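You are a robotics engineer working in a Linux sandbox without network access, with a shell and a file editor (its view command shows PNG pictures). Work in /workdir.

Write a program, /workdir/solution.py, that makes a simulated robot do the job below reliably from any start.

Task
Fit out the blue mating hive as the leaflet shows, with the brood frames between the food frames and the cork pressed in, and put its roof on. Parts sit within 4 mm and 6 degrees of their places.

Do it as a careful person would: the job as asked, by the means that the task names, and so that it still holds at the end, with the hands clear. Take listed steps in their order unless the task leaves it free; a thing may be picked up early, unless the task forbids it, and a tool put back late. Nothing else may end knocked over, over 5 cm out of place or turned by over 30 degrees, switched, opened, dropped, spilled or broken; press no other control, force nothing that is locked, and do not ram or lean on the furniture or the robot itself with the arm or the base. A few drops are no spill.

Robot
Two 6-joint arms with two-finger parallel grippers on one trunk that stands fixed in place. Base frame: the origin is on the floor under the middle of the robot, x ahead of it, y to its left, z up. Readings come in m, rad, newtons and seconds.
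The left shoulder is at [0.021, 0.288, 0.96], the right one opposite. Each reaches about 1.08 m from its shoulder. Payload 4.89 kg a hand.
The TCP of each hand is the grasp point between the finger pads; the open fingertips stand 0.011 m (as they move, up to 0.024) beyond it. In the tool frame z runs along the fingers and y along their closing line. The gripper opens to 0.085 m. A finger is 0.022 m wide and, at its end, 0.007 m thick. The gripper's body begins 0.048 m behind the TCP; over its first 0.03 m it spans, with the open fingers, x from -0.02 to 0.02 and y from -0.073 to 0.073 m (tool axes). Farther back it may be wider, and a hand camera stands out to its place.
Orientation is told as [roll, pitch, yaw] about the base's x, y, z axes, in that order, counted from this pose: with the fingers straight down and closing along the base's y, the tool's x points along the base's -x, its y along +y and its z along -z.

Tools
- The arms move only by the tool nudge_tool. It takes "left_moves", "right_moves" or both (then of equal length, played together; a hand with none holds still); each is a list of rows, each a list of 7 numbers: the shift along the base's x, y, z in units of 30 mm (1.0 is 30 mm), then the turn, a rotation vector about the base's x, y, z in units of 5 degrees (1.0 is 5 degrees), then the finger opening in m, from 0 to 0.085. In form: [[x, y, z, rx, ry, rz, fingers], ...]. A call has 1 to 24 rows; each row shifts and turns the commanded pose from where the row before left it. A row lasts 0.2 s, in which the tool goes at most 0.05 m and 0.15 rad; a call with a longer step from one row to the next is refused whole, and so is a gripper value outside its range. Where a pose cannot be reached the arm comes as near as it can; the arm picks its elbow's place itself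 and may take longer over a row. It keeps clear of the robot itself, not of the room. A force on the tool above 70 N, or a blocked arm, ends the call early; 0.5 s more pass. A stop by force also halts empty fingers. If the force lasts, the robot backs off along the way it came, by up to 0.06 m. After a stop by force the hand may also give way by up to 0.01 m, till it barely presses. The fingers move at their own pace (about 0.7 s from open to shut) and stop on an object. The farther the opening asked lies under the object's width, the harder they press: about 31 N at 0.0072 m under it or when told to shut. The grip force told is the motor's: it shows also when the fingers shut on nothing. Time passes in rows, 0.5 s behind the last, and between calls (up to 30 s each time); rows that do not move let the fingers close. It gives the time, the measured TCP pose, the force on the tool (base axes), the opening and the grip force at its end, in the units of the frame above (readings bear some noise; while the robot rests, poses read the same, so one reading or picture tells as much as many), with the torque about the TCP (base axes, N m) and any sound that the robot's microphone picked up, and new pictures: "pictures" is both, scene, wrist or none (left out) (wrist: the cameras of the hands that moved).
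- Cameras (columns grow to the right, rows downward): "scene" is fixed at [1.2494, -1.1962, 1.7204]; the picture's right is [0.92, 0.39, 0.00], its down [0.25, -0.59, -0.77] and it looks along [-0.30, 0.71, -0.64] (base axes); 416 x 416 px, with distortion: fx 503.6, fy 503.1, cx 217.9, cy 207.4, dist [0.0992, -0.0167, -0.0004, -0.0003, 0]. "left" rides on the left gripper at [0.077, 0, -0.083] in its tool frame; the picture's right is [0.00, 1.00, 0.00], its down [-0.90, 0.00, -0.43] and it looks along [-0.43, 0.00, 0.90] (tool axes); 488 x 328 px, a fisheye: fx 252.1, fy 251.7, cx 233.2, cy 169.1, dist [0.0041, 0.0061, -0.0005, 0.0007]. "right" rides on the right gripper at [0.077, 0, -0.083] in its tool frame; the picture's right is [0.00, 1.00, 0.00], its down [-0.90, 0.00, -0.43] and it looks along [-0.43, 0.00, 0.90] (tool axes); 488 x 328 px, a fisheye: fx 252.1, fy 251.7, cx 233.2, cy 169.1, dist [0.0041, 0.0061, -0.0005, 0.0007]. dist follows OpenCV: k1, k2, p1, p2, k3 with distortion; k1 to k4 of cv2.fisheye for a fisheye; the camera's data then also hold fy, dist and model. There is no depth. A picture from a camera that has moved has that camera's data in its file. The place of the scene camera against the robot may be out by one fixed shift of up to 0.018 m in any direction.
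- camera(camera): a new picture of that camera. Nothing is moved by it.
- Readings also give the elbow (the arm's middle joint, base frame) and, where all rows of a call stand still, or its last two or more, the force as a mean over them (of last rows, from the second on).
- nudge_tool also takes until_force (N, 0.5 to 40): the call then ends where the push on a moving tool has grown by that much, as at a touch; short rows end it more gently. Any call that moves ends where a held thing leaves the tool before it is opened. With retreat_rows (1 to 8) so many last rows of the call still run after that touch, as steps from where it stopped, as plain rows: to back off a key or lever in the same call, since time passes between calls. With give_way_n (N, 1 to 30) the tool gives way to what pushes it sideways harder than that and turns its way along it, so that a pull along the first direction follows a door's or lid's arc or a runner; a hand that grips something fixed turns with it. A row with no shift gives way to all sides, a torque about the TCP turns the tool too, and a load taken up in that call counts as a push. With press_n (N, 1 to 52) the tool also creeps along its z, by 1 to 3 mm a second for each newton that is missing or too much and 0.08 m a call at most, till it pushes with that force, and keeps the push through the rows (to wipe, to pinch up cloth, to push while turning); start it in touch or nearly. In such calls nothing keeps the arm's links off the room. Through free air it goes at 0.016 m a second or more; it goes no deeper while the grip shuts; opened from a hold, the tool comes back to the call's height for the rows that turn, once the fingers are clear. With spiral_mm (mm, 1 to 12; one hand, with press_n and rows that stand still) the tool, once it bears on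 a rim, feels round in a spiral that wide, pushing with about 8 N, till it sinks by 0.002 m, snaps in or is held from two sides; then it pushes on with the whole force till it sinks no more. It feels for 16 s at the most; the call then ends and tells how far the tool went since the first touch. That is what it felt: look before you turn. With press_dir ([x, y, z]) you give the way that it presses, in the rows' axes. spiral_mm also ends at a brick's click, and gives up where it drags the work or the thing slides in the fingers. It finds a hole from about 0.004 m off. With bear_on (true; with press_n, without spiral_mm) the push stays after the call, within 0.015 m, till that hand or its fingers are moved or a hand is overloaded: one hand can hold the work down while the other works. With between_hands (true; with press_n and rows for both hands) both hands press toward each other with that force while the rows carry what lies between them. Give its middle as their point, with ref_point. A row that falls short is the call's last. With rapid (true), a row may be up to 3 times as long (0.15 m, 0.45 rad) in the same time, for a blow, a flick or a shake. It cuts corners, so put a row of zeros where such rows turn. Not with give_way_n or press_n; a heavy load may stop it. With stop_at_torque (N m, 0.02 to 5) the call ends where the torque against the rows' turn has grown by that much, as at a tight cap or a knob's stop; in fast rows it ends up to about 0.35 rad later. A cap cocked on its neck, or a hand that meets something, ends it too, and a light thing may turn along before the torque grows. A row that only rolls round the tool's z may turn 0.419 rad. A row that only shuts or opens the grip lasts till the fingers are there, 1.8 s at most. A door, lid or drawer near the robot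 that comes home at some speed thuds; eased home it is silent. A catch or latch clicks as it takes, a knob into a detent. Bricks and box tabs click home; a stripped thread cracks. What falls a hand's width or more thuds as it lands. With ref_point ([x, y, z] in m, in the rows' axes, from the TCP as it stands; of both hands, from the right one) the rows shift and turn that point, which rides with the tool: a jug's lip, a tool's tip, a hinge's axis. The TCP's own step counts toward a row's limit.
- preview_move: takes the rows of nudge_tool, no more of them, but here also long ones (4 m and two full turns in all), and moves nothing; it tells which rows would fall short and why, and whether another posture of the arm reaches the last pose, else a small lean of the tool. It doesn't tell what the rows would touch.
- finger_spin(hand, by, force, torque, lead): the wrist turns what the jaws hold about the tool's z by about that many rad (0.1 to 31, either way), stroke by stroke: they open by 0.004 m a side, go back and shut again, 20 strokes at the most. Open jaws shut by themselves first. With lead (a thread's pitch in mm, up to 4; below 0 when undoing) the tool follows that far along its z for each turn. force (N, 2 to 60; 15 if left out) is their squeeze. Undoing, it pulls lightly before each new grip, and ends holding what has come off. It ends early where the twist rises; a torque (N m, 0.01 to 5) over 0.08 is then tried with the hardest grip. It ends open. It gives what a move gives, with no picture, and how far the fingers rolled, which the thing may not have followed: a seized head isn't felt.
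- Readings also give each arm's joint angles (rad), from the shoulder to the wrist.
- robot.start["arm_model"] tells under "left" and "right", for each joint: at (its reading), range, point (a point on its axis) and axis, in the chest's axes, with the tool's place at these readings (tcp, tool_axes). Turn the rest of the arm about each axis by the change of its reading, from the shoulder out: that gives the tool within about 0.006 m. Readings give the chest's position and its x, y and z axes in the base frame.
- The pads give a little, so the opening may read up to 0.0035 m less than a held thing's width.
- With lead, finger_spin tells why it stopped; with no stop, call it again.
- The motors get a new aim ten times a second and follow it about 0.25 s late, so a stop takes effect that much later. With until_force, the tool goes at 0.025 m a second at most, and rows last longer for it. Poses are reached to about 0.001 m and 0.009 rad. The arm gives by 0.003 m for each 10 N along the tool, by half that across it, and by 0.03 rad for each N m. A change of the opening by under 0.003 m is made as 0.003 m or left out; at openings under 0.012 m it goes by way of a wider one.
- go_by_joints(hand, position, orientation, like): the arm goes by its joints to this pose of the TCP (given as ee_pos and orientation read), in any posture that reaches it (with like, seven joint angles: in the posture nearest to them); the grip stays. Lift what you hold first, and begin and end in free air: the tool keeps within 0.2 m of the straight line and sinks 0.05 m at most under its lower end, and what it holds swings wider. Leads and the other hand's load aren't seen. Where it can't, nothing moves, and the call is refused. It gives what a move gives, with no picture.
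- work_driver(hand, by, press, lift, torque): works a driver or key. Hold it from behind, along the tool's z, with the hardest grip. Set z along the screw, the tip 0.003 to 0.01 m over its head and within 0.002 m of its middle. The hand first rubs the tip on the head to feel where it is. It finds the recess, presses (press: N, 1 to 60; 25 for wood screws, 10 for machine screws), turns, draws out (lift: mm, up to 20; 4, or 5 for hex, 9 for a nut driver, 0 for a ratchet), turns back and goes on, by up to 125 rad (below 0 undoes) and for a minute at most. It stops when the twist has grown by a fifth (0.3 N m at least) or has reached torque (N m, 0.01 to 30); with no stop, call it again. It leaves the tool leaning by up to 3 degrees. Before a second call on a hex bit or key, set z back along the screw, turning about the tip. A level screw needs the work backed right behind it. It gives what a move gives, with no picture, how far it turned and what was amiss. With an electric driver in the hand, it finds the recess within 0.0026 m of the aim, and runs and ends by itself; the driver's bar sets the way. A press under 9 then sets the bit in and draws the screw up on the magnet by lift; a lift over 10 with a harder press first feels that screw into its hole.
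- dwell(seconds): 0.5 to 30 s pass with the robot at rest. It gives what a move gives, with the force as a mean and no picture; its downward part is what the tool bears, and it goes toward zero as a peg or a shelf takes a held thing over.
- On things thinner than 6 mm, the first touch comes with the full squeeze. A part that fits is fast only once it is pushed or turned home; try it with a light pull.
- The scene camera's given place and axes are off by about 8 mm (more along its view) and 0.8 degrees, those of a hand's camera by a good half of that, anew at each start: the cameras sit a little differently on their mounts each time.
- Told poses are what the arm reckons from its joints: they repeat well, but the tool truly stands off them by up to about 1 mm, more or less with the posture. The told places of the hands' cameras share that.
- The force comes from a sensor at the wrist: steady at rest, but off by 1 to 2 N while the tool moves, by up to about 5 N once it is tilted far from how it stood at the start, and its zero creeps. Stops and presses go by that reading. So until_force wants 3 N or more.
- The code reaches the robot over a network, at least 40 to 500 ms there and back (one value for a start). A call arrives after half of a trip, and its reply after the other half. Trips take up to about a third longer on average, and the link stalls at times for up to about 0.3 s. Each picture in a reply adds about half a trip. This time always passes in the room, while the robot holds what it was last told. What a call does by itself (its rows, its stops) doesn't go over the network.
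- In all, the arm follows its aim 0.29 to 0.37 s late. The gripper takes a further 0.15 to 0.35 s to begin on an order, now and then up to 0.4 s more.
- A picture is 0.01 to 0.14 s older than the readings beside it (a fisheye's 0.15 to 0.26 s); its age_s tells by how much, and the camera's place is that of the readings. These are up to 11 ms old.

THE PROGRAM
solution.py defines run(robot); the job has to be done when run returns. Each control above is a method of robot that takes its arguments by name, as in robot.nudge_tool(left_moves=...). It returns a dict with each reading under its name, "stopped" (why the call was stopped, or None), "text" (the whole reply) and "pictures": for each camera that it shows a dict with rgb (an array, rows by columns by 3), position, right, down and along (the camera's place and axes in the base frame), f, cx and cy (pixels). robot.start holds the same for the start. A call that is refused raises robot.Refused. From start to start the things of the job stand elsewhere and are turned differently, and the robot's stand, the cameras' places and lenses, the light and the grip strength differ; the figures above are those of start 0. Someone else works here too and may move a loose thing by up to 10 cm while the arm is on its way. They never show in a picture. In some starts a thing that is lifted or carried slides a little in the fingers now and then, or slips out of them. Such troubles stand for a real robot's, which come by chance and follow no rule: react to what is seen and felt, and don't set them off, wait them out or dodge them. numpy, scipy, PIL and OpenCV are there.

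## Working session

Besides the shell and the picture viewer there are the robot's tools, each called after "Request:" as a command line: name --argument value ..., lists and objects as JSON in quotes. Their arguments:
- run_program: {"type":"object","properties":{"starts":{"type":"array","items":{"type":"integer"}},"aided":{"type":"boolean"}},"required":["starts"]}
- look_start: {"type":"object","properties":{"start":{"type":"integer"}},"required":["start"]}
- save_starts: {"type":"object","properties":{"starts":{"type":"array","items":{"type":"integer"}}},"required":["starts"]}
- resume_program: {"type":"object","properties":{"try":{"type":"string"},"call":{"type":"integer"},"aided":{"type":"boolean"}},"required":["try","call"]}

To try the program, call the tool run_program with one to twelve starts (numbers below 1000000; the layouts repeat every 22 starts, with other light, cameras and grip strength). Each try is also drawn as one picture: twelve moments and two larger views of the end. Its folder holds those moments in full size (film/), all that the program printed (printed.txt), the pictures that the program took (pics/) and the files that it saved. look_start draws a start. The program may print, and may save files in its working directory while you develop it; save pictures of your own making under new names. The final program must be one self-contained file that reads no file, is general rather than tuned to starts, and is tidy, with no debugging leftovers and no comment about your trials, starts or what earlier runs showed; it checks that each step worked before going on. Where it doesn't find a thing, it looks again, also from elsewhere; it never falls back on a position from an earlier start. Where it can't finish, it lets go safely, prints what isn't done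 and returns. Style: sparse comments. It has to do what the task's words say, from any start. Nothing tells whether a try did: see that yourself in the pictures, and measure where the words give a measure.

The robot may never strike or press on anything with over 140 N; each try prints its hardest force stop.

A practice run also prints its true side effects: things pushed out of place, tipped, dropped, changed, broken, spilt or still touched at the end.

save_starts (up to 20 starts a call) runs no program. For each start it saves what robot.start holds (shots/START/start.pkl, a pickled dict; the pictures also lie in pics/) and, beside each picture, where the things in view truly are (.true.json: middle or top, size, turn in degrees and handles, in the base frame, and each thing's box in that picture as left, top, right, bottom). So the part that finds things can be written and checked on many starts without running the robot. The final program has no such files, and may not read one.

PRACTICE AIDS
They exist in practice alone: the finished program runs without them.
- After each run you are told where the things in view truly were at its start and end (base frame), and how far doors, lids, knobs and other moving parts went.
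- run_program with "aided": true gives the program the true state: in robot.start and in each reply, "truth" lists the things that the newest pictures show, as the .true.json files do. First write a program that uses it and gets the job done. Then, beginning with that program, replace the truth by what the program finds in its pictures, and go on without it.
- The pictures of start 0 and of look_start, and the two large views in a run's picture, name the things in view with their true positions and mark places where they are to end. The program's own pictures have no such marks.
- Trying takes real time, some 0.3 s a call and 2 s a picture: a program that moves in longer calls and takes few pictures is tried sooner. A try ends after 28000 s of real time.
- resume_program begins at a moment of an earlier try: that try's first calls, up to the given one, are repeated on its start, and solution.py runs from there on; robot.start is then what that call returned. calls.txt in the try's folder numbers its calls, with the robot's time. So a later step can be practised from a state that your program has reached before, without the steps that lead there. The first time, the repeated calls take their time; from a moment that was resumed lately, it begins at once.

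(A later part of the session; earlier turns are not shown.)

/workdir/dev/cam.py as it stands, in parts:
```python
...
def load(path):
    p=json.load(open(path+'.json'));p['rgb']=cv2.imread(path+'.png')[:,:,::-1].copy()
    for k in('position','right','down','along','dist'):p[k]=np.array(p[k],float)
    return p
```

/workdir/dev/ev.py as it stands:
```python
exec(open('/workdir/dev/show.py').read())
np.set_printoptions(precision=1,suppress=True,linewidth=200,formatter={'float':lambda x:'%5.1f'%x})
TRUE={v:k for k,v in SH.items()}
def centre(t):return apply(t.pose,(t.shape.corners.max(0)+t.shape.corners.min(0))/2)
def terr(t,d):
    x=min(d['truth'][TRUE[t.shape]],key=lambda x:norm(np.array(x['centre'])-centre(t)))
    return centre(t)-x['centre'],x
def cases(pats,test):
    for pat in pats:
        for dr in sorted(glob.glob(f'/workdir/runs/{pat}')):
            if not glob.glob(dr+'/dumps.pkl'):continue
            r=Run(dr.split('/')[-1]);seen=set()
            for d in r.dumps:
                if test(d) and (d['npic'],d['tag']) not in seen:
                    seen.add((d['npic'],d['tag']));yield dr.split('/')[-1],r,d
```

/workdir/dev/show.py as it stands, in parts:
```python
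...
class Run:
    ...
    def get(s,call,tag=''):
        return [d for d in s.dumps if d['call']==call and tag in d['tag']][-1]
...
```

Request:
run_program --starts '[179,180,181,182,183,184,185,186,187,188,189,190]'

```text
start 179: the program ran to its end; ended at 798 s after 295 calls; force stops 0; side effects: none; picture: runs/032_start179/film.png
truly, at the start (base frame, m): hive body middle [0.862, -0.239, 0.809], turned 157.0 degrees; frame feeder middle [0.704, -0.073, 0.813], turned -44.0 degrees; queen excluder middle [0.671, -0.041, 0.811], turned -44.0 degrees; food frame middle [0.561, 0.064, 0.814], turned -44.0 degrees; brood frame middle [0.617, 0.01, 0.814], turned -44.0 degrees; brood frame middle [0.646, -0.017, 0.814], turned -44.0 degrees; food frame middle [0.589, 0.037, 0.814], turned -44.0 degrees; feeder lid middle [0.542, -0.16, 0.764], turned -33.0 degrees; entrance slide middle [0.523, -0.093, 0.786], turned -44.0 degrees; inner cover middle [0.957, -0.573, 0.765], turned -38.0 degrees; queen cell holder middle [0.54, -0.06, 0.769], turned -168.0 degrees; hive roof middle [1.11, -0.457, 0.782], turned -49.0 degrees; vent cork middle [0.491, -0.014, 0.762], turned -44.0 degrees; frame rack middle [0.597, -0.047, 0.795], turned -44.0 degrees
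truly, at the end (base frame, m): hive body middle [0.861, -0.24, 0.809], turned 157.0 degrees; frame feeder middle [0.92, -0.28, 0.817], turned 157.0 degrees; queen excluder middle [0.895, -0.269, 0.815], turned 156.0 degrees; food frame middle [0.789, -0.224, 0.818], turned 157.0 degrees; brood frame middle [0.818, -0.236, 0.818], turned 157.0 degrees; brood frame middle [0.847, -0.248, 0.818], turned 157.0 degrees; food frame middle [0.876, -0.26, 0.818], turned 156.0 degrees; feeder lid middle [0.92, -0.28, 0.856], turned -24.0 degrees; entrance slide middle [0.883, -0.189, 0.788], turned 157.0 degrees; inner cover middle [0.857, -0.252, 0.881], turned 157.0 degrees; queen cell holder middle [0.792, -0.259, 0.875], turned 5.0 degrees; hive roof middle [0.858, -0.251, 0.892], turned -23.0 degrees; vent cork middle [0.912, -0.276, 0.882], turned 112.0 degrees; frame rack middle [0.597, -0.047, 0.795], turned -44.0 degrees

start 180: the program ran to its end; ended at 951 s after 317 calls; force stops 0; side effects: none; picture: runs/032_start180/film.png
truly, at the start (base frame, m): hive body middle [0.835, -0.276, 0.809], turned 17.0 degrees; frame feeder middle [0.724, -0.077, 0.813], turned -40.0 degrees; queen excluder middle [0.688, -0.048, 0.811], turned -40.0 degrees; food frame middle [0.571, 0.049, 0.814], turned -40.0 degrees; brood frame middle [0.631, -0.001, 0.814], turned -40.0 degrees; brood frame middle [0.662, -0.026, 0.814], turned -40.0 degrees; food frame middle [0.601, 0.024, 0.814], turned -40.0 degrees; feeder lid middle [0.633, -0.207, 0.764], turned -159.0 degrees; entrance slide middle [0.545, -0.111, 0.786], turned -40.0 degrees; inner cover middle [1.018, -0.594, 0.765], turned -36.0 degrees; queen cell holder middle [0.451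, -0.063, 0.769], turned 89.0 degrees; hive roof middle [1.116, -0.46, 0.782], turned -36.0 degrees; vent cork middle [0.507, -0.034, 0.762], turned -40.0 degrees; frame rack middle [0.616, -0.059, 0.795], turned -40.0 degrees
truly, at the end (base frame, m): hive body middle [0.834, -0.276, 0.809], turned 17.0 degrees; frame feeder middle [0.763, -0.283, 0.817], turned 17.0 degrees; queen excluder middle [0.789, -0.276, 0.815], turned 17.0 degrees; food frame middle [0.899, -0.243, 0.818], turned 17.0 degrees; brood frame middle [0.869, -0.252, 0.818], turned 17.0 degrees; brood frame middle [0.839, -0.261, 0.818], turned 17.0 degrees; food frame middle [0.809, -0.269, 0.818], turned 17.0 degrees; feeder lid middle [0.763, -0.283, 0.856], turned -163.0 degrees; entrance slide middle [0.85, -0.329, 0.788], turned 16.0 degrees; inner cover middle [0.83, -0.263, 0.881], turned 17.0 degrees; queen cell holder middle [0.875, -0.216, 0.875], turned 106.0 degrees; hive roof middle [0.829, -0.263, 0.892], turned 17.0 degrees; vent cork middle [0.772, -0.28, 0.882], turned 125.0 degrees; frame rack middle [0.616, -0.059, 0.795], turned -40.0 degrees

start 181: the program ran to its end; ended at 732 s after 320 calls; force stops 0; side effects: none; picture: runs/032_start181/film.png
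truly, at the start (base frame, m): hive body middle [0.768, -0.356, 0.809], turned 64.0 degrees; frame feeder middle [0.654, -0.161, 0.813], turned -42.0 degrees; queen excluder middle [0.62, -0.13, 0.811], turned -42.0 degrees; food frame middle [0.507, -0.028, 0.814], turned -42.0 degrees; brood frame middle [0.565, -0.08, 0.814], turned -42.0 degrees; brood frame middle [0.594, -0.107, 0.814], turned -42.0 degrees; food frame middle [0.536, -0.054, 0.814], turned -42.0 degrees; feeder lid middle [0.567, -0.247, 0.764], turned -23.0 degrees; entrance slide middle [0.473, -0.186, 0.786], turned -42.0 degrees; inner cover middle [0.935, -0.664, 0.765], turned 128.0 degrees; queen cell holder middle [0.525, -0.198, 0.769], turned 162.0 degrees; hive roof middle [1.097, -0.504, 0.782], turned -26.0 degrees; vent cork middle [0.439, -0.108, 0.762], turned -42.0 degrees; frame rack middle [0.547, -0.138, 0.795], turned -42.0 degrees
truly, at the end (base frame, m): hive body middle [0.765, -0.358, 0.809], turned 64.0 degrees; frame feeder middle [0.723, -0.417, 0.817], turned 64.0 degrees; queen excluder middle [0.734, -0.391, 0.815], turned 64.0 degrees; food frame middle [0.783, -0.288, 0.818], turned 64.0 degrees; brood frame middle [0.771, -0.316, 0.818], turned 64.0 degrees; brood frame middle [0.758, -0.344, 0.818], turned 64.0 degrees; food frame middle [0.745, -0.372, 0.818], turned 64.0 degrees; feeder lid middle [0.722, -0.417, 0.856], turned 64.0 degrees; entrance slide middle [0.815, -0.382, 0.788], turned 64.0 degrees; inner cover middle [0.753, -0.353, 0.881], turned 64.0 degrees; queen cell holder middle [0.749, -0.288, 0.875], turned -135.0 degrees; hive roof middle [0.754, -0.354, 0.892], turned 64.0 degrees; vent cork middle [0.727, -0.407, 0.882], turned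 21.0 degrees; frame rack middle [0.547, -0.138, 0.795], turned -42.0 degrees

start 182: the program ran to its end; ended at 680 s after 262 calls; force stops 0; side effects: none; picture: runs/032_start182/film.png
truly, at the start (base frame, m): hive body middle [0.795, -0.306, 0.809], turned 117.0 degrees; frame feeder middle [0.686, -0.113, 0.813], turned -45.0 degrees; queen excluder middle [0.653, -0.08, 0.811], turned -45.0 degrees; food frame middle [0.546, 0.027, 0.814], turned -45.0 degrees; brood frame middle [0.601, -0.028, 0.814], turned -45.0 degrees; brood frame middle [0.629, -0.056, 0.814], turned -45.0 degrees; food frame middle [0.573, -0.001, 0.814], turned -45.0 degrees; feeder lid middle [0.521, -0.236, 0.762], turned 163.0 degrees; entrance slide middle [0.504, -0.129, 0.786], turned -45.0 degrees; inner cover middle [0.941, -0.561, 0.765], turned -46.0 degrees; queen cell holder middle [0.485, -0.157, 0.769], turned -121.0 degrees; hive roof middle [1.091, -0.444, 0.782], turned -36.0 degrees; vent cork middle [0.474, -0.049, 0.762], turned -45.0 degrees; frame rack middle [0.58, -0.085, 0.795], turned -45.0 degrees
truly, at the end (base frame, m): hive body middle [0.795, -0.306, 0.809], turned 117.0 degrees; frame feeder middle [0.815, -0.374, 0.817], turned 117.0 degrees; queen excluder middle [0.803, -0.35, 0.815], turned 117.0 degrees; food frame middle [0.752, -0.248, 0.818], turned 117.0 degrees; brood frame middle [0.765, -0.276, 0.818], turned 117.0 degrees; brood frame middle [0.779, -0.303, 0.818], turned 117.0 degrees; food frame middle [0.792, -0.331, 0.818], turned 117.0 degrees; feeder lid middle [0.815, -0.374, 0.856], turned 117.0 degrees; entrance slide middle [0.845, -0.281, 0.788], turned 117.0 degrees; inner cover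 middle [0.783, -0.311, 0.881], turned 117.0 degrees; queen cell holder middle [0.729, -0.276, 0.875], turned -3.0 degrees; hive roof middle [0.782, -0.311, 0.892], turned -63.0 degrees; vent cork middle [0.81, -0.365, 0.882], turned 90.0 degrees; frame rack middle [0.58, -0.085, 0.795], turned -45.0 degrees

start 183: the program ran to its end; ended at 689 s after 252 calls; force stops 0; side effects: none; picture: runs/032_start183/film.png
truly, at the start (base frame, m): hive body middle [0.857, -0.16, 0.809], turned 82.0 degrees; frame feeder middle [0.733, -0.03, 0.813], turned -46.0 degrees; queen excluder middle [0.701, 0.003, 0.811], turned -46.0 degrees; food frame middle [0.595, 0.111, 0.814], turned -46.0 degrees; brood frame middle [0.649, 0.056, 0.814], turned -46.0 degrees; brood frame middle [0.677, 0.028, 0.814], turned -46.0 degrees; food frame middle [0.622, 0.084, 0.814], turned -46.0 degrees; feeder lid middle [0.595, -0.169, 0.762], turned 131.0 degrees; entrance slide middle [0.551, -0.045, 0.786], turned -46.0 degrees; inner cover middle [1.007, -0.481, 0.765], turned -61.0 degrees; queen cell holder middle [0.563, -0.096, 0.769], turned -97.0 degrees; hive roof middle [1.099, -0.284, 0.782], turned -50.0 degrees; vent cork middle [0.522, 0.036, 0.762], turned -46.0 degrees; frame rack middle [0.628, -0.001, 0.795], turned -46.0 degrees
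truly, at the end (base frame, m): hive body middle [0.857, -0.16, 0.809], turned 82.0 degrees; frame feeder middle [0.835, -0.227, 0.817], turned 82.0 degrees; queen excluder middle [0.838, -0.201, 0.815], turned 82.0 degrees; food frame middle [0.854, -0.087, 0.818], turned 82.0 degrees; brood frame middle [0.849, -0.118, 0.818], turned 82.0 degrees; brood frame middle [0.846, -0.148, 0.818], turned 82.0 degrees; food frame middle [0.841, -0.179, 0.818], turned 81.0 degrees; feeder lid middle [0.835, -0.228, 0.856], turned 82.0 degrees; entrance slide middle [0.912, -0.169, 0.788], turned 82.0 degrees; inner cover middle [0.843, -0.159, 0.881], turned 82.0 degrees; queen cell holder middle [0.82, -0.098, 0.875], turned -15.0 degrees; hive roof middle [0.844, -0.159, 0.892], turned -98.0 degrees; vent cork middle [0.835, -0.218, 0.882], turned 38.0 degrees

start 184: the program ran to its end; ended at 953 s after 294 calls; force stops 0; side effects: none; picture: runs/032_start184/film.png
truly, at the start (base frame, m): hive body middle [0.815, -0.343, 0.809], turned -47.0 degrees; frame feeder middle [0.721, -0.148, 0.813], turned -45.0 degrees; queen excluder middle [0.689, -0.116, 0.811], turned -45.0 degrees; food frame middle [0.581, -0.008, 0.814], turned -45.0 degrees; brood frame middle [0.636, -0.064, 0.814], turned -45.0 degrees; brood frame middle [0.664, -0.091, 0.814], turned -45.0 degrees; food frame middle [0.609, -0.036, 0.814], turned -45.0 degrees; feeder lid middle [0.646, -0.246, 0.764], turned -112.0 degrees; entrance slide middle [0.54, -0.165, 0.786], turned -45.0 degrees; inner cover middle [0.995, -0.628, 0.765], turned -49.0 degrees; queen cell holder middle [0.545, -0.253, 0.761], turned -107.0 degrees; hive roof middle [1.079, -0.423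, 0.78], turned 42.0 degrees; vent cork middle [0.509, -0.085, 0.762], turned -45.0 degrees; frame rack middle [0.615, -0.12, 0.795], turned -45.0 degrees
truly, at the end (base frame, m): hive body middle [0.815, -0.343, 0.809], turned -47.0 degrees; frame feeder middle [0.778, -0.284, 0.817], turned -47.0 degrees; queen excluder middle [0.797, -0.302, 0.815], turned -47.0 degrees; food frame middle [0.874, -0.387, 0.818], turned -48.0 degrees; brood frame middle [0.853, -0.365, 0.818], turned -48.0 degrees; brood frame middle [0.832, -0.342, 0.818], turned -47.0 degrees; food frame middle [0.811, -0.318, 0.818], turned -47.0 degrees; feeder lid middle [0.778, -0.283, 0.856], turned -47.0 degrees; entrance slide middle [0.775, -0.381, 0.788], turned -48.0 degrees; inner cover middle [0.825, -0.334, 0.881], turned -48.0 degrees; queen cell holder middle [0.886, -0.354, 0.875], turned -127.0 degrees; hive roof middle [0.827, -0.334, 0.892], turned -47.0 degrees; vent cork middle [0.785, -0.289, 0.882], turned -86.0 degrees; frame rack middle [0.615, -0.12, 0.795], turned -45.0 degrees

start 185: the program ran to its end; ended at 794 s after 359 calls; force stops 0; side effects: none; picture: runs/032_start185/film.png
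truly, at the start (base frame, m): hive body middle [0.801, -0.268, 0.809], turned -84.0 degrees; frame feeder middle [0.721, -0.078, 0.813], turned -45.0 degrees; queen excluder middle [0.689, -0.045, 0.811], turned -45.0 degrees; food frame middle [0.581, 0.062, 0.814], turned -45.0 degrees; brood frame middle [0.636, 0.007, 0.814], turned -45.0 degrees; brood frame middle [0.664, -0.02, 0.814], turned -45.0 degrees; food frame middle [0.609, 0.035, 0.814], turned -45.0 degrees; feeder lid middle [0.59, -0.183, 0.764], turned -173.0 degrees; entrance slide middle [0.54, -0.094, 0.786], turned -45.0 degrees; inner cover middle [0.968, -0.546, 0.765], turned -47.0 degrees; queen cell holder middle [0.66, -0.141, 0.769], turned -55.0 degrees; hive roof middle [1.103, -0.371, 0.781], turned 136.0 degrees; vent cork middle [0.509, -0.014, 0.762], turned -45.0 degrees; frame rack middle [0.615, -0.049, 0.795], turned -45.0 degrees
truly, at the end (base frame, m): hive body middle [0.801, -0.268, 0.809], turned -84.0 degrees; frame feeder middle [0.807, -0.198, 0.817], turned -84.0 degrees; queen excluder middle [0.81, -0.224, 0.815], turned -85.0 degrees; food frame middle [0.821, -0.339, 0.818], turned -85.0 degrees; brood frame middle [0.817, -0.308, 0.818], turned -84.0 degrees; brood frame middle [0.815, -0.277, 0.818], turned -84.0 degrees; food frame middle [0.812, -0.246, 0.818], turned -84.0 degrees; feeder lid middle [0.807, -0.198, 0.856], turned 96.0 degrees; entrance slide middle [0.746, -0.274, 0.788], turned -84.0 degrees; inner cover middle [0.814, -0.267, 0.881], turned -84.0 degrees; queen cell holder middle [0.851, -0.321, 0.875], turned -141.0 degrees; hive roof middle [0.813, -0.268, 0.892], turned 96.0 degrees; vent cork middle [0.808, -0.208, 0.882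], turned -129.0 degrees; frame rack middle [0.615, -0.049, 0.795], turned -45.0 degrees

start 186: the program ran to its end; ended at 652 s after 244 calls; force stops 0; side effects: none; picture: runs/032_start186/film.png
truly, at the start (base frame, m): hive body middle [0.883, -0.209, 0.809], turned 34.0 degrees; frame feeder middle [0.721, -0.078, 0.813], turned -45.0 degrees; queen excluder middle [0.689, -0.045, 0.811], turned -45.0 degrees; food frame middle [0.581, 0.062, 0.814], turned -45.0 degrees; brood frame middle [0.636, 0.007, 0.814], turned -45.0 degrees; brood frame middle [0.664, -0.02, 0.814], turned -45.0 degrees; food frame middle [0.609, 0.035, 0.814], turned -45.0 degrees; feeder lid middle [0.581, -0.14, 0.764], turned -41.0 degrees; entrance slide middle [0.54, -0.094, 0.786], turned -45.0 degrees; inner cover middle [0.94, -0.515, 0.765], turned 140.0 degrees; queen cell holder middle [0.458, -0.037, 0.769], turned -49.0 degrees; hive roof middle [1.089, -0.35, 0.78], turned 163.0 degrees; vent cork middle [0.526, -0.011, 0.762], turned 20.0 degrees; frame rack middle [0.615, -0.049, 0.795], turned -45.0 degrees
truly, at the end (base frame, m): hive body middle [0.883, -0.209, 0.809], turned 34.0 degrees; frame feeder middle [0.817, -0.237, 0.817], turned 33.0 degrees; queen excluder middle [0.84, -0.222, 0.815], turned 34.0 degrees; food frame middle [0.936, -0.158, 0.818], turned -146.0 degrees; brood frame middle [0.909, -0.175, 0.818], turned 34.0 degrees; brood frame middle [0.884, -0.192, 0.818], turned 34.0 degrees; food frame middle [0.858, -0.21, 0.818], turned 34.0 degrees; feeder lid middle [0.817, -0.237, 0.856], turned 34.0 degrees; entrance slide middle [0.914, -0.255, 0.788], turned 34.0 degrees; inner cover middle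 [0.876, -0.199, 0.881], turned 34.0 degrees; queen cell holder middle [0.905, -0.141, 0.875], turned 60.0 degrees; hive roof middle [0.876, -0.199, 0.892], turned -146.0 degrees; vent cork middle [0.826, -0.232, 0.882], turned 52.0 degrees; frame rack middle [0.615, -0.049, 0.795], turned -45.0 degrees

start 187: the program ran to its end; ended at 730 s after 261 calls; force stops 0; side effects: none; picture: runs/032_start187/film.png
truly, at the start (base frame, m): hive body middle [0.818, -0.24, 0.809], turned 49.0 degrees; frame feeder middle [0.758, -0.044, 0.813], turned -44.0 degrees; queen excluder middle [0.725, -0.012, 0.811], turned -44.0 degrees; food frame middle [0.616, 0.094, 0.814], turned -44.0 degrees; brood frame middle [0.672, 0.039, 0.814], turned -44.0 degrees; brood frame middle [0.7, 0.012, 0.814], turned -44.0 degrees; food frame middle [0.644, 0.067, 0.814], turned -44.0 degrees; feeder lid middle [0.677, -0.169, 0.764], turned 82.0 degrees; entrance slide middle [0.576, -0.063, 0.786], turned -44.0 degrees; inner cover middle [0.977, -0.449, 0.765], turned -39.0 degrees; queen cell holder middle [0.538, -0.066, 0.769], turned 81.0 degrees; hive roof middle [1.101, -0.347, 0.782], turned -39.0 degrees; vent cork middle [0.545, 0.017, 0.762], turned -44.0 degrees; frame rack middle [0.651, -0.017, 0.795], turned -44.0 degrees
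truly, at the end (base frame, m): hive body middle [0.817, -0.24, 0.809], turned 49.0 degrees; frame feeder middle [0.763, -0.284, 0.817], turned 49.0 degrees; queen excluder middle [0.779, -0.263, 0.815], turned 50.0 degrees; food frame middle [0.854, -0.176, 0.818], turned 49.0 degrees; brood frame middle [0.814, -0.224, 0.818], turned 49.0 degrees; brood frame middle [0.834, -0.2, 0.818], turned 49.0 degrees; food frame middle [0.793, -0.247, 0.818], turned 49.0 degrees; feeder lid middle [0.763, -0.283, 0.856], turned -130.0 degrees; entrance slide middle [0.86, -0.276, 0.788], turned 50.0 degrees; inner cover middle [0.808, -0.231, 0.881], turned 49.0 degrees; queen cell holder middle [0.82, -0.167, 0.875], turned 130.0 degrees; hive roof middle [0.808, -0.231, 0.892], turned 49.0 degrees; vent cork middle [0.768, -0.276, 0.882], turned 7.0 degrees

start 188: the program ran to its end; ended at 3439 s after 450 calls; force stops 0; side effects: none; picture: runs/032_start188/film.png
truly, at the start (base frame, m): hive body middle [0.718, -0.356, 0.809], turned 107.0 degrees; frame feeder middle [0.644, -0.146, 0.813], turned -42.0 degrees; queen excluder middle [0.61, -0.116, 0.811], turned -42.0 degrees; food frame middle [0.496, -0.015, 0.814], turned -42.0 degrees; brood frame middle [0.554, -0.067, 0.814], turned -42.0 degrees; brood frame middle [0.584, -0.092, 0.814], turned -42.0 degrees; food frame middle [0.525, -0.041, 0.814], turned -42.0 degrees; feeder lid middle [0.545, -0.248, 0.764], turned 165.0 degrees; entrance slide middle [0.464, -0.173, 0.786], turned -42.0 degrees; inner cover middle [0.946, -0.628, 0.765], turned -64.0 degrees; queen cell holder middle [0.489, -0.139, 0.769], turned 142.0 degrees; hive roof middle [1.096, -0.555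, 0.782], turned -64.0 degrees; vent cork middle [0.429, -0.095, 0.762], turned -42.0 degrees; frame rack middle [0.537, -0.124, 0.795], turned -42.0 degrees
truly, at the end (base frame, m): hive body middle [0.718, -0.356, 0.809], turned 107.0 degrees; frame feeder middle [0.646, -0.145, 0.813], turned -42.0 degrees; queen excluder middle [0.61, -0.114, 0.811], turned -42.0 degrees; food frame middle [0.496, -0.015, 0.814], turned -42.0 degrees; brood frame middle [0.554, -0.067, 0.814], turned -42.0 degrees; brood frame middle [0.583, -0.093, 0.814], turned -42.0 degrees; food frame middle [0.525, -0.041, 0.814], turned -42.0 degrees; feeder lid middle [0.544, -0.248, 0.764], turned 165.0 degrees; entrance slide middle [0.771, -0.34, 0.788], turned -73.0 degrees; inner cover middle [0.946, -0.628, 0.765], turned -64.0 degrees; queen cell holder middle [0.489, -0.139, 0.769], turned 142.0 degrees; hive roof middle [1.096, -0.555, 0.782], turned -64.0 degrees; vent cork middle [0.429, -0.095, 0.762], turned -42.0 degrees; frame rack middle [0.536, -0.124, 0.795], turned -42.0 degrees
Stopped: the feeder was not gripped. Not fitted: feeder, feeder lid, queen excluder, first brood frame, second brood frame, first food frame, second food frame, inner cover, queen cell holder, cork, roof.

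start 189: the program ran to its end; ended at 663 s after 256 calls; force stops 0; side effects: none; picture: runs/032_start189/film.png
truly, at the start (base frame, m): hive body middle [0.758, -0.367, 0.809], turned 48.0 degrees; frame feeder middle [0.651, -0.148, 0.813], turned -45.0 degrees; queen excluder middle [0.618, -0.116, 0.811], turned -45.0 degrees; food frame middle [0.511, -0.008, 0.814], turned -45.0 degrees; brood frame middle [0.566, -0.064, 0.814], turned -45.0 degrees; brood frame middle [0.593, -0.091, 0.814], turned -45.0 degrees; food frame middle [0.538, -0.036, 0.814], turned -45.0 degrees; feeder lid middle [0.504, -0.276, 0.763], turned -27.0 degrees; entrance slide middle [0.469, -0.165, 0.786], turned -45.0 degrees; inner cover middle [0.938, -0.676, 0.765], turned 136.0 degrees; queen cell holder middle [0.444, -0.218, 0.761], turned 127.0 degrees; hive roof middle [1.115, -0.553, 0.782], turned 171.0 degrees; vent cork middle [0.438, -0.085, 0.762], turned -45.0 degrees; frame rack middle [0.544, -0.12, 0.795], turned -45.0 degrees
truly, at the end (base frame, m): hive body middle [0.758, -0.367, 0.809], turned 48.0 degrees; frame feeder middle [0.702, -0.41, 0.817], turned 48.0 degrees; queen excluder middle [0.72, -0.391, 0.815], turned 48.0 degrees; food frame middle [0.796, -0.305, 0.818], turned 48.0 degrees; brood frame middle [0.776, -0.327, 0.818], turned 48.0 degrees; brood frame middle [0.754, -0.351, 0.818], turned 48.0 degrees; food frame middle [0.734, -0.374, 0.818], turned 48.0 degrees; feeder lid middle [0.702, -0.41, 0.856], turned -132.0 degrees; entrance slide middle [0.799, -0.403, 0.788], turned 49.0 degrees; inner cover middle [0.747, -0.358, 0.881], turned 48.0 degrees; queen cell holder middle [0.761, -0.294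, 0.875], turned 175.0 degrees; hive roof middle [0.748, -0.358, 0.892], turned 49.0 degrees; vent cork middle [0.708, -0.403, 0.882], turned 5.0 degrees; frame rack middle [0.544, -0.12, 0.795], turned -45.0 degrees

start 190: the program ran to its end; ended at 766 s after 256 calls; force stops 0; side effects: none; picture: runs/032_start190/film.png
truly, at the start (base frame, m): hive body middle [0.838, -0.313, 0.809], turned 67.0 degrees; frame feeder middle [0.721, -0.148, 0.813], turned -45.0 degrees; queen excluder middle [0.689, -0.116, 0.811], turned -45.0 degrees; food frame middle [0.581, -0.008, 0.814], turned -45.0 degrees; brood frame middle [0.636, -0.064, 0.814], turned -45.0 degrees; brood frame middle [0.664, -0.091, 0.814], turned -45.0 degrees; food frame middle [0.609, -0.036, 0.814], turned -45.0 degrees; feeder lid middle [0.631, -0.247, 0.764], turned 168.0 degrees; entrance slide middle [0.54, -0.165, 0.786], turned -45.0 degrees; inner cover middle [0.989, -0.638, 0.765], turned -45.0 degrees; queen cell holder middle [0.433, -0.103, 0.753], turned 36.0 degrees; hive roof middle [1.107, -0.522, 0.782], turned -45.0 degrees; vent cork middle [0.509, -0.085, 0.762], turned -45.0 degrees; frame rack middle [0.615, -0.12, 0.795], turned -45.0 degrees
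truly, at the end (base frame, m): hive body middle [0.836, -0.312, 0.809], turned 67.0 degrees; frame feeder middle [0.796, -0.371, 0.817], turned 68.0 degrees; queen excluder middle [0.807, -0.346, 0.815], turned 68.0 degrees; food frame middle [0.852, -0.241, 0.818], turned 67.0 degrees; brood frame middle [0.84, -0.269, 0.818], turned 67.0 degrees; brood frame middle [0.829, -0.298, 0.818], turned 67.0 degrees; food frame middle [0.816, -0.326, 0.818], turned 67.0 degrees; feeder lid middle [0.796, -0.371, 0.856], turned -112.0 degrees; entrance slide middle [0.887, -0.333, 0.788], turned 67.0 degrees; inner cover middle [0.824, -0.307, 0.881], turned 67.0 degrees; queen cell holder middle [0.817, -0.243, 0.875], turned -56.0 degrees; hive roof middle [0.825, -0.307, 0.892], turned 67.0 degrees; vent cork middle [0.801, -0.363, 0.882], turned 24.0 degrees; frame rack middle [0.615, -0.12, 0.795], turned -45.0 degrees
```

```bash
cd /workdir; cat dev/m.py; ls runs/032_start188/pics | wc -l; head -60 runs/032_start188/calls.txt | cut -c1-150
```

```text
# m.py run cols idx...  (right-camera pictures by index)
import cv2,glob,sys,numpy as np
fs=sorted(glob.glob(f'/workdir/runs/{sys.argv[1]}/pics/*_right.png'));cols=int(sys.argv[2])
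ims=[]
for i in sys.argv[3:]:
    im=cv2.imread(fs[int(i)]);cv2.putText(im,i,(3,14),0,.5,(0,255,0),1);ims.append(im)
ims+=[ims[0]*0]*(-len(ims)%cols)
cv2.imwrite('/workdir/view/m.png',np.vstack([np.hstack(ims[i:i+cols]) for i in range(0,len(ims),cols)]))
606
1 3.5 s nudge_tool
2 11.3 s nudge_tool
3 15.9 s nudge_tool
4 20.6 s nudge_tool
5 25.3 s nudge_tool
6 39.5 s nudge_tool
7 45.0 s nudge_tool
8 51.8 s nudge_tool
9 53.9 s nudge_tool
10 60.6 s nudge_tool
11 64.9 s nudge_tool
12 77.1 s nudge_tool
13 81.8 s nudge_tool
14 86.9 s nudge_tool
15 92.8 s nudge_tool
16 97.2 s nudge_tool
17 133.0 s nudge_tool
18 136.6 s nudge_tool
19 141.3 s nudge_tool
20 145.9 s nudge_tool
21 163.6 s nudge_tool
22 165.5 s nudge_tool
23 171.5 s nudge_tool
24 176.0 s nudge_tool
25 180.6 s nudge_tool
26 185.3 s nudge_tool
27 218.8 s nudge_tool
28 223.4 s nudge_tool
29 229.3 s nudge_tool
30 231.4 s nudge_tool
31 247.5 s nudge_tool
32 250.4 s nudge_tool
33 252.3 s nudge_tool
34 253.3 s nudge_tool
35 256.2 s nudge_tool
36 258.3 s nudge_tool
37 259.7 s nudge_tool
38 263.9 s nudge_tool
39 265.9 s nudge_tool
40 270.8 s nudge_tool
41 272.1 s nudge_tool
42 273.7 s nudge_tool
43 276.5 s nudge_tool
44 278.6 s nudge_tool
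45 280.2 s nudge_tool
46 281.8 s nudge_tool
47 283.6 s nudge_tool
48 289.8 s nudge_tool
49 291.4 s nudge_tool
50 296.1 s nudge_tool
51 300.9 s nudge_tool
52 307.0 s nudge_tool
53 311.5 s nudge_tool
54 348.2 s nudge_tool
55 351.5 s nudge_tool
56 357.4 s nudge_tool
57 361.9 s nudge_tool
58 366.5 s nudge_tool
59 371.2 s nudge_tool
60 404.6 s nudge_tool
```

View /workdir/runs/032_start188/film.png

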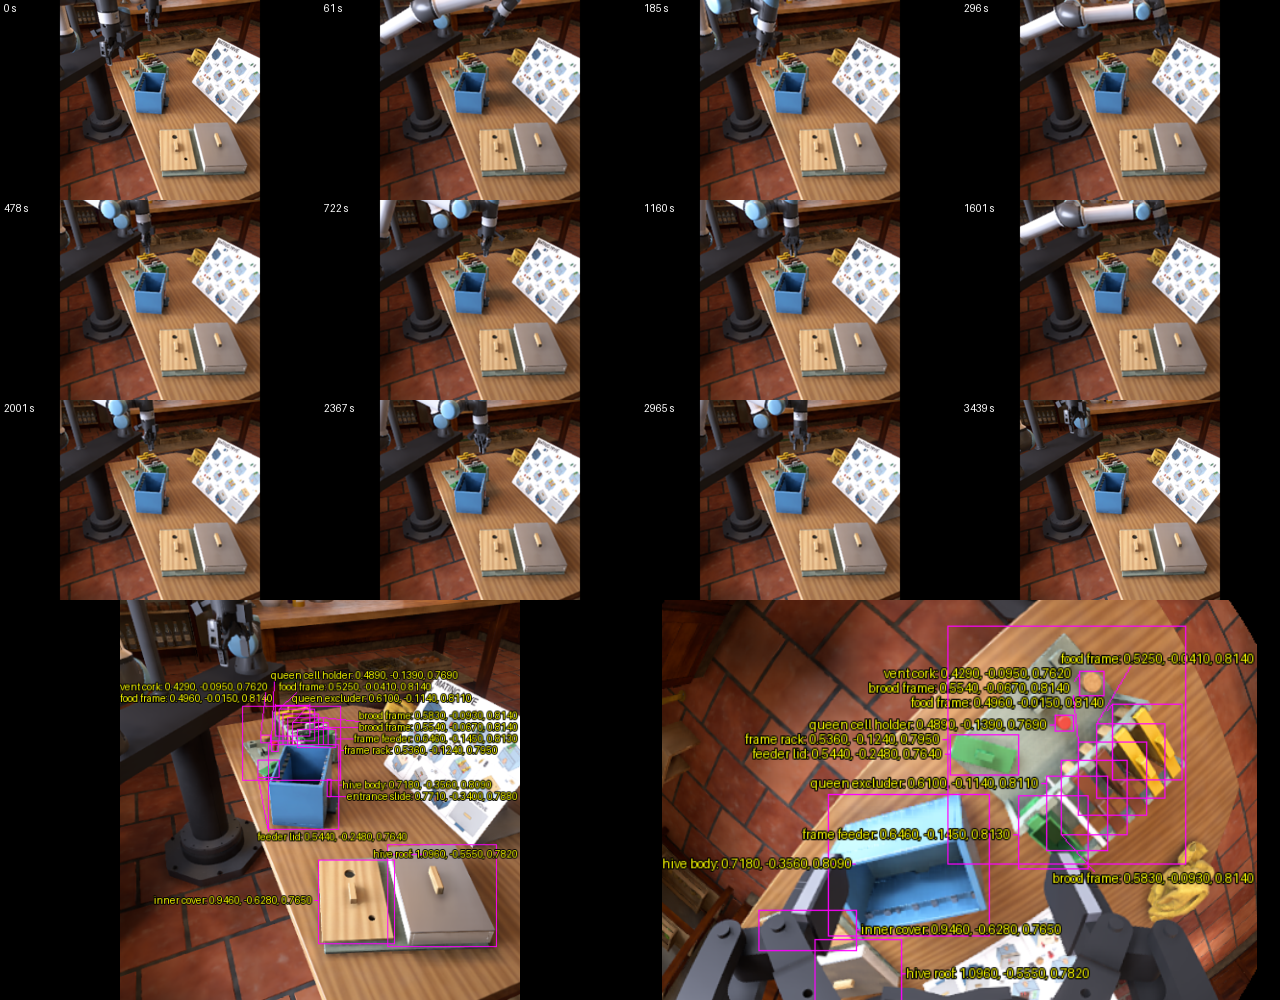

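```bash
cd /workdir; python3 dev/m.py 032_start188 3 1 2 3 4 5 6 7 8 9; ls runs/032_start188/pics | head -8
```

```text
000_left.json
000_left.png
000_right.json
000_right.png
000_scene.json
000_scene.png
002_right.json
002_right.png
```

View /workdir/view/m.png

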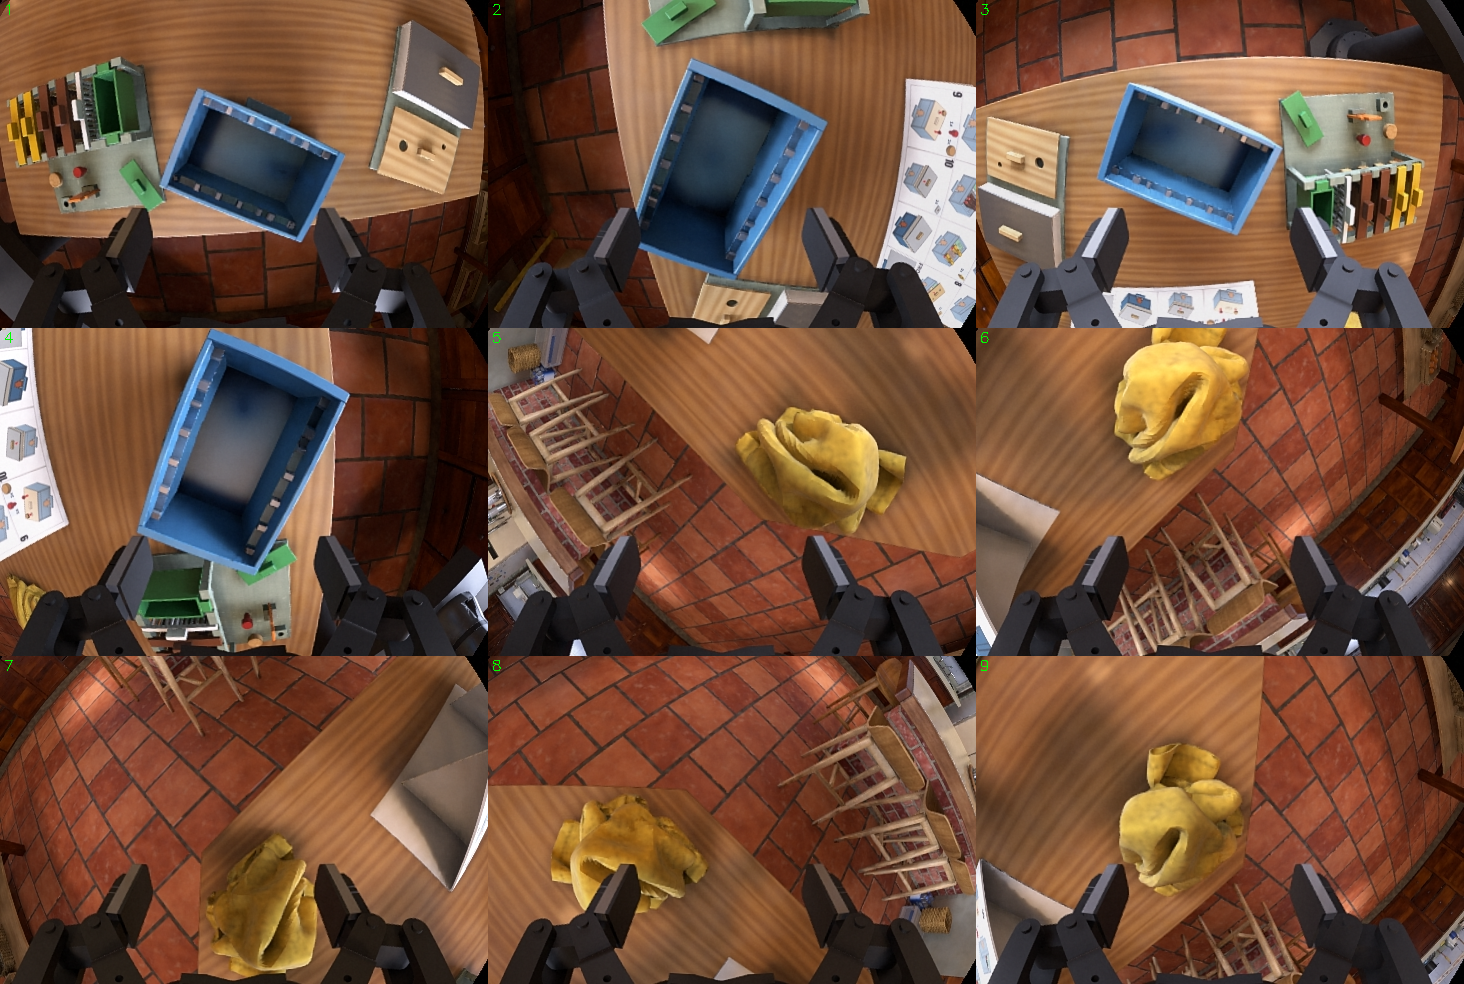

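Request:
save_starts --starts '[1000,1001,1002,1003,1004,1005,1006,1007,1008,1009,1010,1011,1012,1013,1014,1015,1016,1017,1018,1019]'

```text
shots/1000: start.pkl, pics/000_scene.true.json, pics/000_right.true.json, pics/000_left.true.json
shots/1001: start.pkl, pics/000_scene.true.json, pics/000_right.true.json, pics/000_left.true.json
shots/1002: start.pkl, pics/000_scene.true.json, pics/000_right.true.json, pics/000_left.true.json
shots/1003: start.pkl, pics/000_scene.true.json, pics/000_right.true.json, pics/000_left.true.json
shots/1004: start.pkl, pics/000_scene.true.json, pics/000_right.true.json, pics/000_left.true.json
shots/1005: start.pkl, pics/000_scene.true.json, pics/000_right.true.json, pics/000_left.true.json
shots/1006: start.pkl, pics/000_scene.true.json, pics/000_right.true.json, pics/000_left.true.json
shots/1007: start.pkl, pics/000_scene.true.json, pics/000_right.true.json, pics/000_left.true.json
shots/1008: start.pkl, pics/000_scene.true.json, pics/000_right.true.json, pics/000_left.true.json
shots/1009: start.pkl, pics/000_scene.true.json, pics/000_right.true.json, pics/000_left.true.json
shots/1010: start.pkl, pics/000_scene.true.json, pics/000_right.true.json, pics/000_left.true.json
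shots/1011: start.pkl, pics/000_scene.true.json, pics/000_right.true.json, pics/000_left.true.json
shots/1012: start.pkl, pics/000_scene.true.json, pics/000_right.true.json, pics/000_left.true.json
shots/1013: start.pkl, pics/000_scene.true.json, pics/000_right.true.json, pics/000_left.true.json
shots/1014: start.pkl, pics/000_scene.true.json, pics/000_right.true.json, pics/000_left.true.json
shots/1015: start.pkl, pics/000_scene.true.json, pics/000_right.true.json, pics/000_left.true.json
shots/1016: start.pkl, pics/000_scene.true.json, pics/000_right.true.json, pics/000_left.true.json
shots/1017: start.pkl, pics/000_scene.true.json, pics/000_right.true.json, pics/000_left.true.json
shots/1018: start.pkl, pics/000_scene.true.json, pics/000_right.true.json, pics/000_left.true.json
shots/1019: start.pkl, pics/000_scene.true.json, pics/000_right.true.json, pics/000_left.true.json
```

```bash
cd /workdir; cat dev/t12.py; grep -h "match rack" runs/0{22,27,31}*/log.txt | awk '$1=="[6]" || $1=="[7]" || $1=="[8]" || $1=="[10]"{print $6}' | sort | tr '\n' ' '; ls shots/1000 shots/1000/pics
```

```text
exec(open('/workdir/dev/ev.py').read())
import time
class Fake:
    def __init__(s,n):s.start=pickle.load(open(f'/workdir/shots/{n}/start.pkl','rb'))
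def job_at(r,d):
    job=Job(Fake(0))
    job.rack.shape=RACK
    for t in (job.hive,job.rack,job.leaflet,*job.parts):
        if t.name in d['poses']:t.pose=d['poses'][t.name]
    C=np.concatenate([t.corners for t in job.others()]);job.table=ConvexHull(C[C[:,2]<TABLE+.03,:2]).equations
    return job
def part(job,k):return next(p for p in job.parts if k in p.name)
if __name__=='__main__':
    r=Run('021_start1');d=r.get(241);job=job_at(r,d);c=part(job,'cork')
    t=time.time();pl=job.plan(c,c.pose);print(pl and tilt_of(pl.grasp@DOWN)/DEG,time.time()-t)
    V=[r.view(r.get(k)) for k in (293,294,295,296)];d=r.get(295);job=job_at(r,d);c=part(job,'cork')
    for rad in (0.03,0.2):
        t=time.time();R=job.rummage(c,V,c.middle,rad);print(time.time()-t)
        for s,P,tum in R[:4]:print('%.2f'%s,tum,terr(c.at(P),d)[0]*1000,tilt_of(P)/DEG)
def last_views(r,d,n):
    V=[]
    for k in range(d['npic']-n+1,d['npic']+1):V.append(view_of(r.pics[k][0],d['mount'].copy(),round(d['gap']*1000)))
    return V
0.05 0.06 0.07 0.07 0.13 0.13 0.16 0.22 0.26 0.29 0.29 0.31 0.40 0.42 0.45 0.45 0.46 0.46 0.48 0.48 0.49 0.49 0.50 0.50 0.50 0.50 0.51 0.51 0.52 0.52 0.54 0.54 0.55 0.55 0.56 0.57 shots/1000:
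pics
start.pkl

shots/1000/pics:
000_left.json
000_left.png
000_left.true.json
000_right.json
000_right.png
000_right.true.json
000_scene.json
000_scene.png
000_scene.true.json
```

Request:
save_starts --starts '[1020,1021,1022,1023,1024,1025,1026,1027,1028,1029,1030,1031,1032,1033,1034,1035,1036,1037,1038,1039]'

```text
shots/1020: start.pkl, pics/000_scene.true.json, pics/000_right.true.json, pics/000_left.true.json
shots/1021: start.pkl, pics/000_scene.true.json, pics/000_right.true.json, pics/000_left.true.json
shots/1022: start.pkl, pics/000_scene.true.json, pics/000_right.true.json, pics/000_left.true.json
shots/1023: start.pkl, pics/000_scene.true.json, pics/000_right.true.json, pics/000_left.true.json
shots/1024: start.pkl, pics/000_scene.true.json, pics/000_right.true.json, pics/000_left.true.json
shots/1025: start.pkl, pics/000_scene.true.json, pics/000_right.true.json, pics/000_left.true.json
shots/1026: start.pkl, pics/000_scene.true.json, pics/000_right.true.json, pics/000_left.true.json
shots/1027: start.pkl, pics/000_scene.true.json, pics/000_right.true.json, pics/000_left.true.json
shots/1028: start.pkl, pics/000_scene.true.json, pics/000_right.true.json, pics/000_left.true.json
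shots/1029: start.pkl, pics/000_scene.true.json, pics/000_right.true.json, pics/000_left.true.json
shots/1030: start.pkl, pics/000_scene.true.json, pics/000_right.true.json, pics/000_left.true.json
shots/1031: start.pkl, pics/000_scene.true.json, pics/000_right.true.json, pics/000_left.true.json
shots/1032: start.pkl, pics/000_scene.true.json, pics/000_right.true.json, pics/000_left.true.json
shots/1033: start.pkl, pics/000_scene.true.json, pics/000_right.true.json, pics/000_left.true.json
shots/1034: start.pkl, pics/000_scene.true.json, pics/000_right.true.json, pics/000_left.true.json
shots/1035: start.pkl, pics/000_scene.true.json, pics/000_right.true.json, pics/000_left.true.json
shots/1036: start.pkl, pics/000_scene.true.json, pics/000_right.true.json, pics/000_left.true.json
shots/1037: start.pkl, pics/000_scene.true.json, pics/000_right.true.json, pics/000_left.true.json
shots/1038: start.pkl, pics/000_scene.true.json, pics/000_right.true.json, pics/000_left.true.json
shots/1039: start.pkl, pics/000_scene.true.json, pics/000_right.true.json, pics/000_left.true.json
```

Request:
save_starts --starts '[1040,1041,1042,1043,1044,1045,1046,1047,1048,1049,1050,1051,1052,1053,1054,1055,1056,1057,1058,1059]'

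```text
shots/1040: start.pkl, pics/000_scene.true.json, pics/000_right.true.json, pics/000_left.true.json
shots/1041: start.pkl, pics/000_scene.true.json, pics/000_right.true.json, pics/000_left.true.json
shots/1042: start.pkl, pics/000_scene.true.json, pics/000_right.true.json, pics/000_left.true.json
shots/1043: start.pkl, pics/000_scene.true.json, pics/000_right.true.json, pics/000_left.true.json
shots/1044: start.pkl, pics/000_scene.true.json, pics/000_right.true.json, pics/000_left.true.json
shots/1045: start.pkl, pics/000_scene.true.json, pics/000_right.true.json, pics/000_left.true.json
shots/1046: start.pkl, pics/000_scene.true.json, pics/000_right.true.json, pics/000_left.true.json
shots/1047: start.pkl, pics/000_scene.true.json, pics/000_right.true.json, pics/000_left.true.json
shots/1048: start.pkl, pics/000_scene.true.json, pics/000_right.true.json, pics/000_left.true.json
shots/1049: start.pkl, pics/000_scene.true.json, pics/000_right.true.json, pics/000_left.true.json
shots/1050: start.pkl, pics/000_scene.true.json, pics/000_right.true.json, pics/000_left.true.json
shots/1051: start.pkl, pics/000_scene.true.json, pics/000_right.true.json, pics/000_left.true.json
shots/1052: start.pkl, pics/000_scene.true.json, pics/000_right.true.json, pics/000_left.true.json
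shots/1053: start.pkl, pics/000_scene.true.json, pics/000_right.true.json, pics/000_left.true.json
shots/1054: start.pkl, pics/000_scene.true.json, pics/000_right.true.json, pics/000_left.true.json
shots/1055: start.pkl, pics/000_scene.true.json, pics/000_right.true.json, pics/000_left.true.json
shots/1056: start.pkl, pics/000_scene.true.json, pics/000_right.true.json, pics/000_left.true.json
shots/1057: start.pkl, pics/000_scene.true.json, pics/000_right.true.json, pics/000_left.true.json
shots/1058: start.pkl, pics/000_scene.true.json, pics/000_right.true.json, pics/000_left.true.json
shots/1059: start.pkl, pics/000_scene.true.json, pics/000_right.true.json, pics/000_left.true.json
```

```bash
cd /workdir; cat dev/ev.py; python3 - <<'EOF'
import json,glob,collections
C=collections.Counter()
for f in glob.glob('/workdir/shots/*/pics/*.true.json'):
    d=json.load(open(f))
    things=d if isinstance(d,list) else d.get('things',d)
    for t in things:C[t['name']]+=1
print(C)
print(things[0])
EOF
```

```text
exec(open('/workdir/dev/show.py').read())
np.set_printoptions(precision=1,suppress=True,linewidth=200,formatter={'float':lambda x:'%5.1f'%x})
TRUE={v:k for k,v in SH.items()}
def centre(t):return apply(t.pose,(t.shape.corners.max(0)+t.shape.corners.min(0))/2)
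def terr(t,d):
    x=min(d['truth'][TRUE[t.shape]],key=lambda x:norm(np.array(x['centre'])-centre(t)))
    return centre(t)-x['centre'],x
def cases(pats,test):
    for pat in pats:
        for dr in sorted(glob.glob(f'/workdir/runs/{pat}')):
            if not glob.glob(dr+'/dumps.pkl'):continue
            r=Run(dr.split('/')[-1]);seen=set()
            for d in r.dumps:
                if test(d) and (d['npic'],d['tag']) not in seen:
                    seen.add((d['npic'],d['tag']));yield dr.split('/')[-1],r,d
Counter({'food frame': 504, 'brood frame': 504, 'hive body': 252, 'frame feeder': 252, 'queen excluder': 252, 'feeder lid': 252, 'entrance slide': 252, 'inner cover': 252, 'queen cell holder': 252, 'hive roof': 252, 'vent cork': 252, 'frame rack': 252, 'yellow t-shirt': 27})
{'name': 'hive body', 'centre': [0.84, -0.268, 0.809], 'size': [0.204, 0.158, 0.128], 'yaw': -164.0, 'tilt': 0, 'foot_top_z': [0.745, 0.873], 'box': [25, 179, 129, 287]}
```

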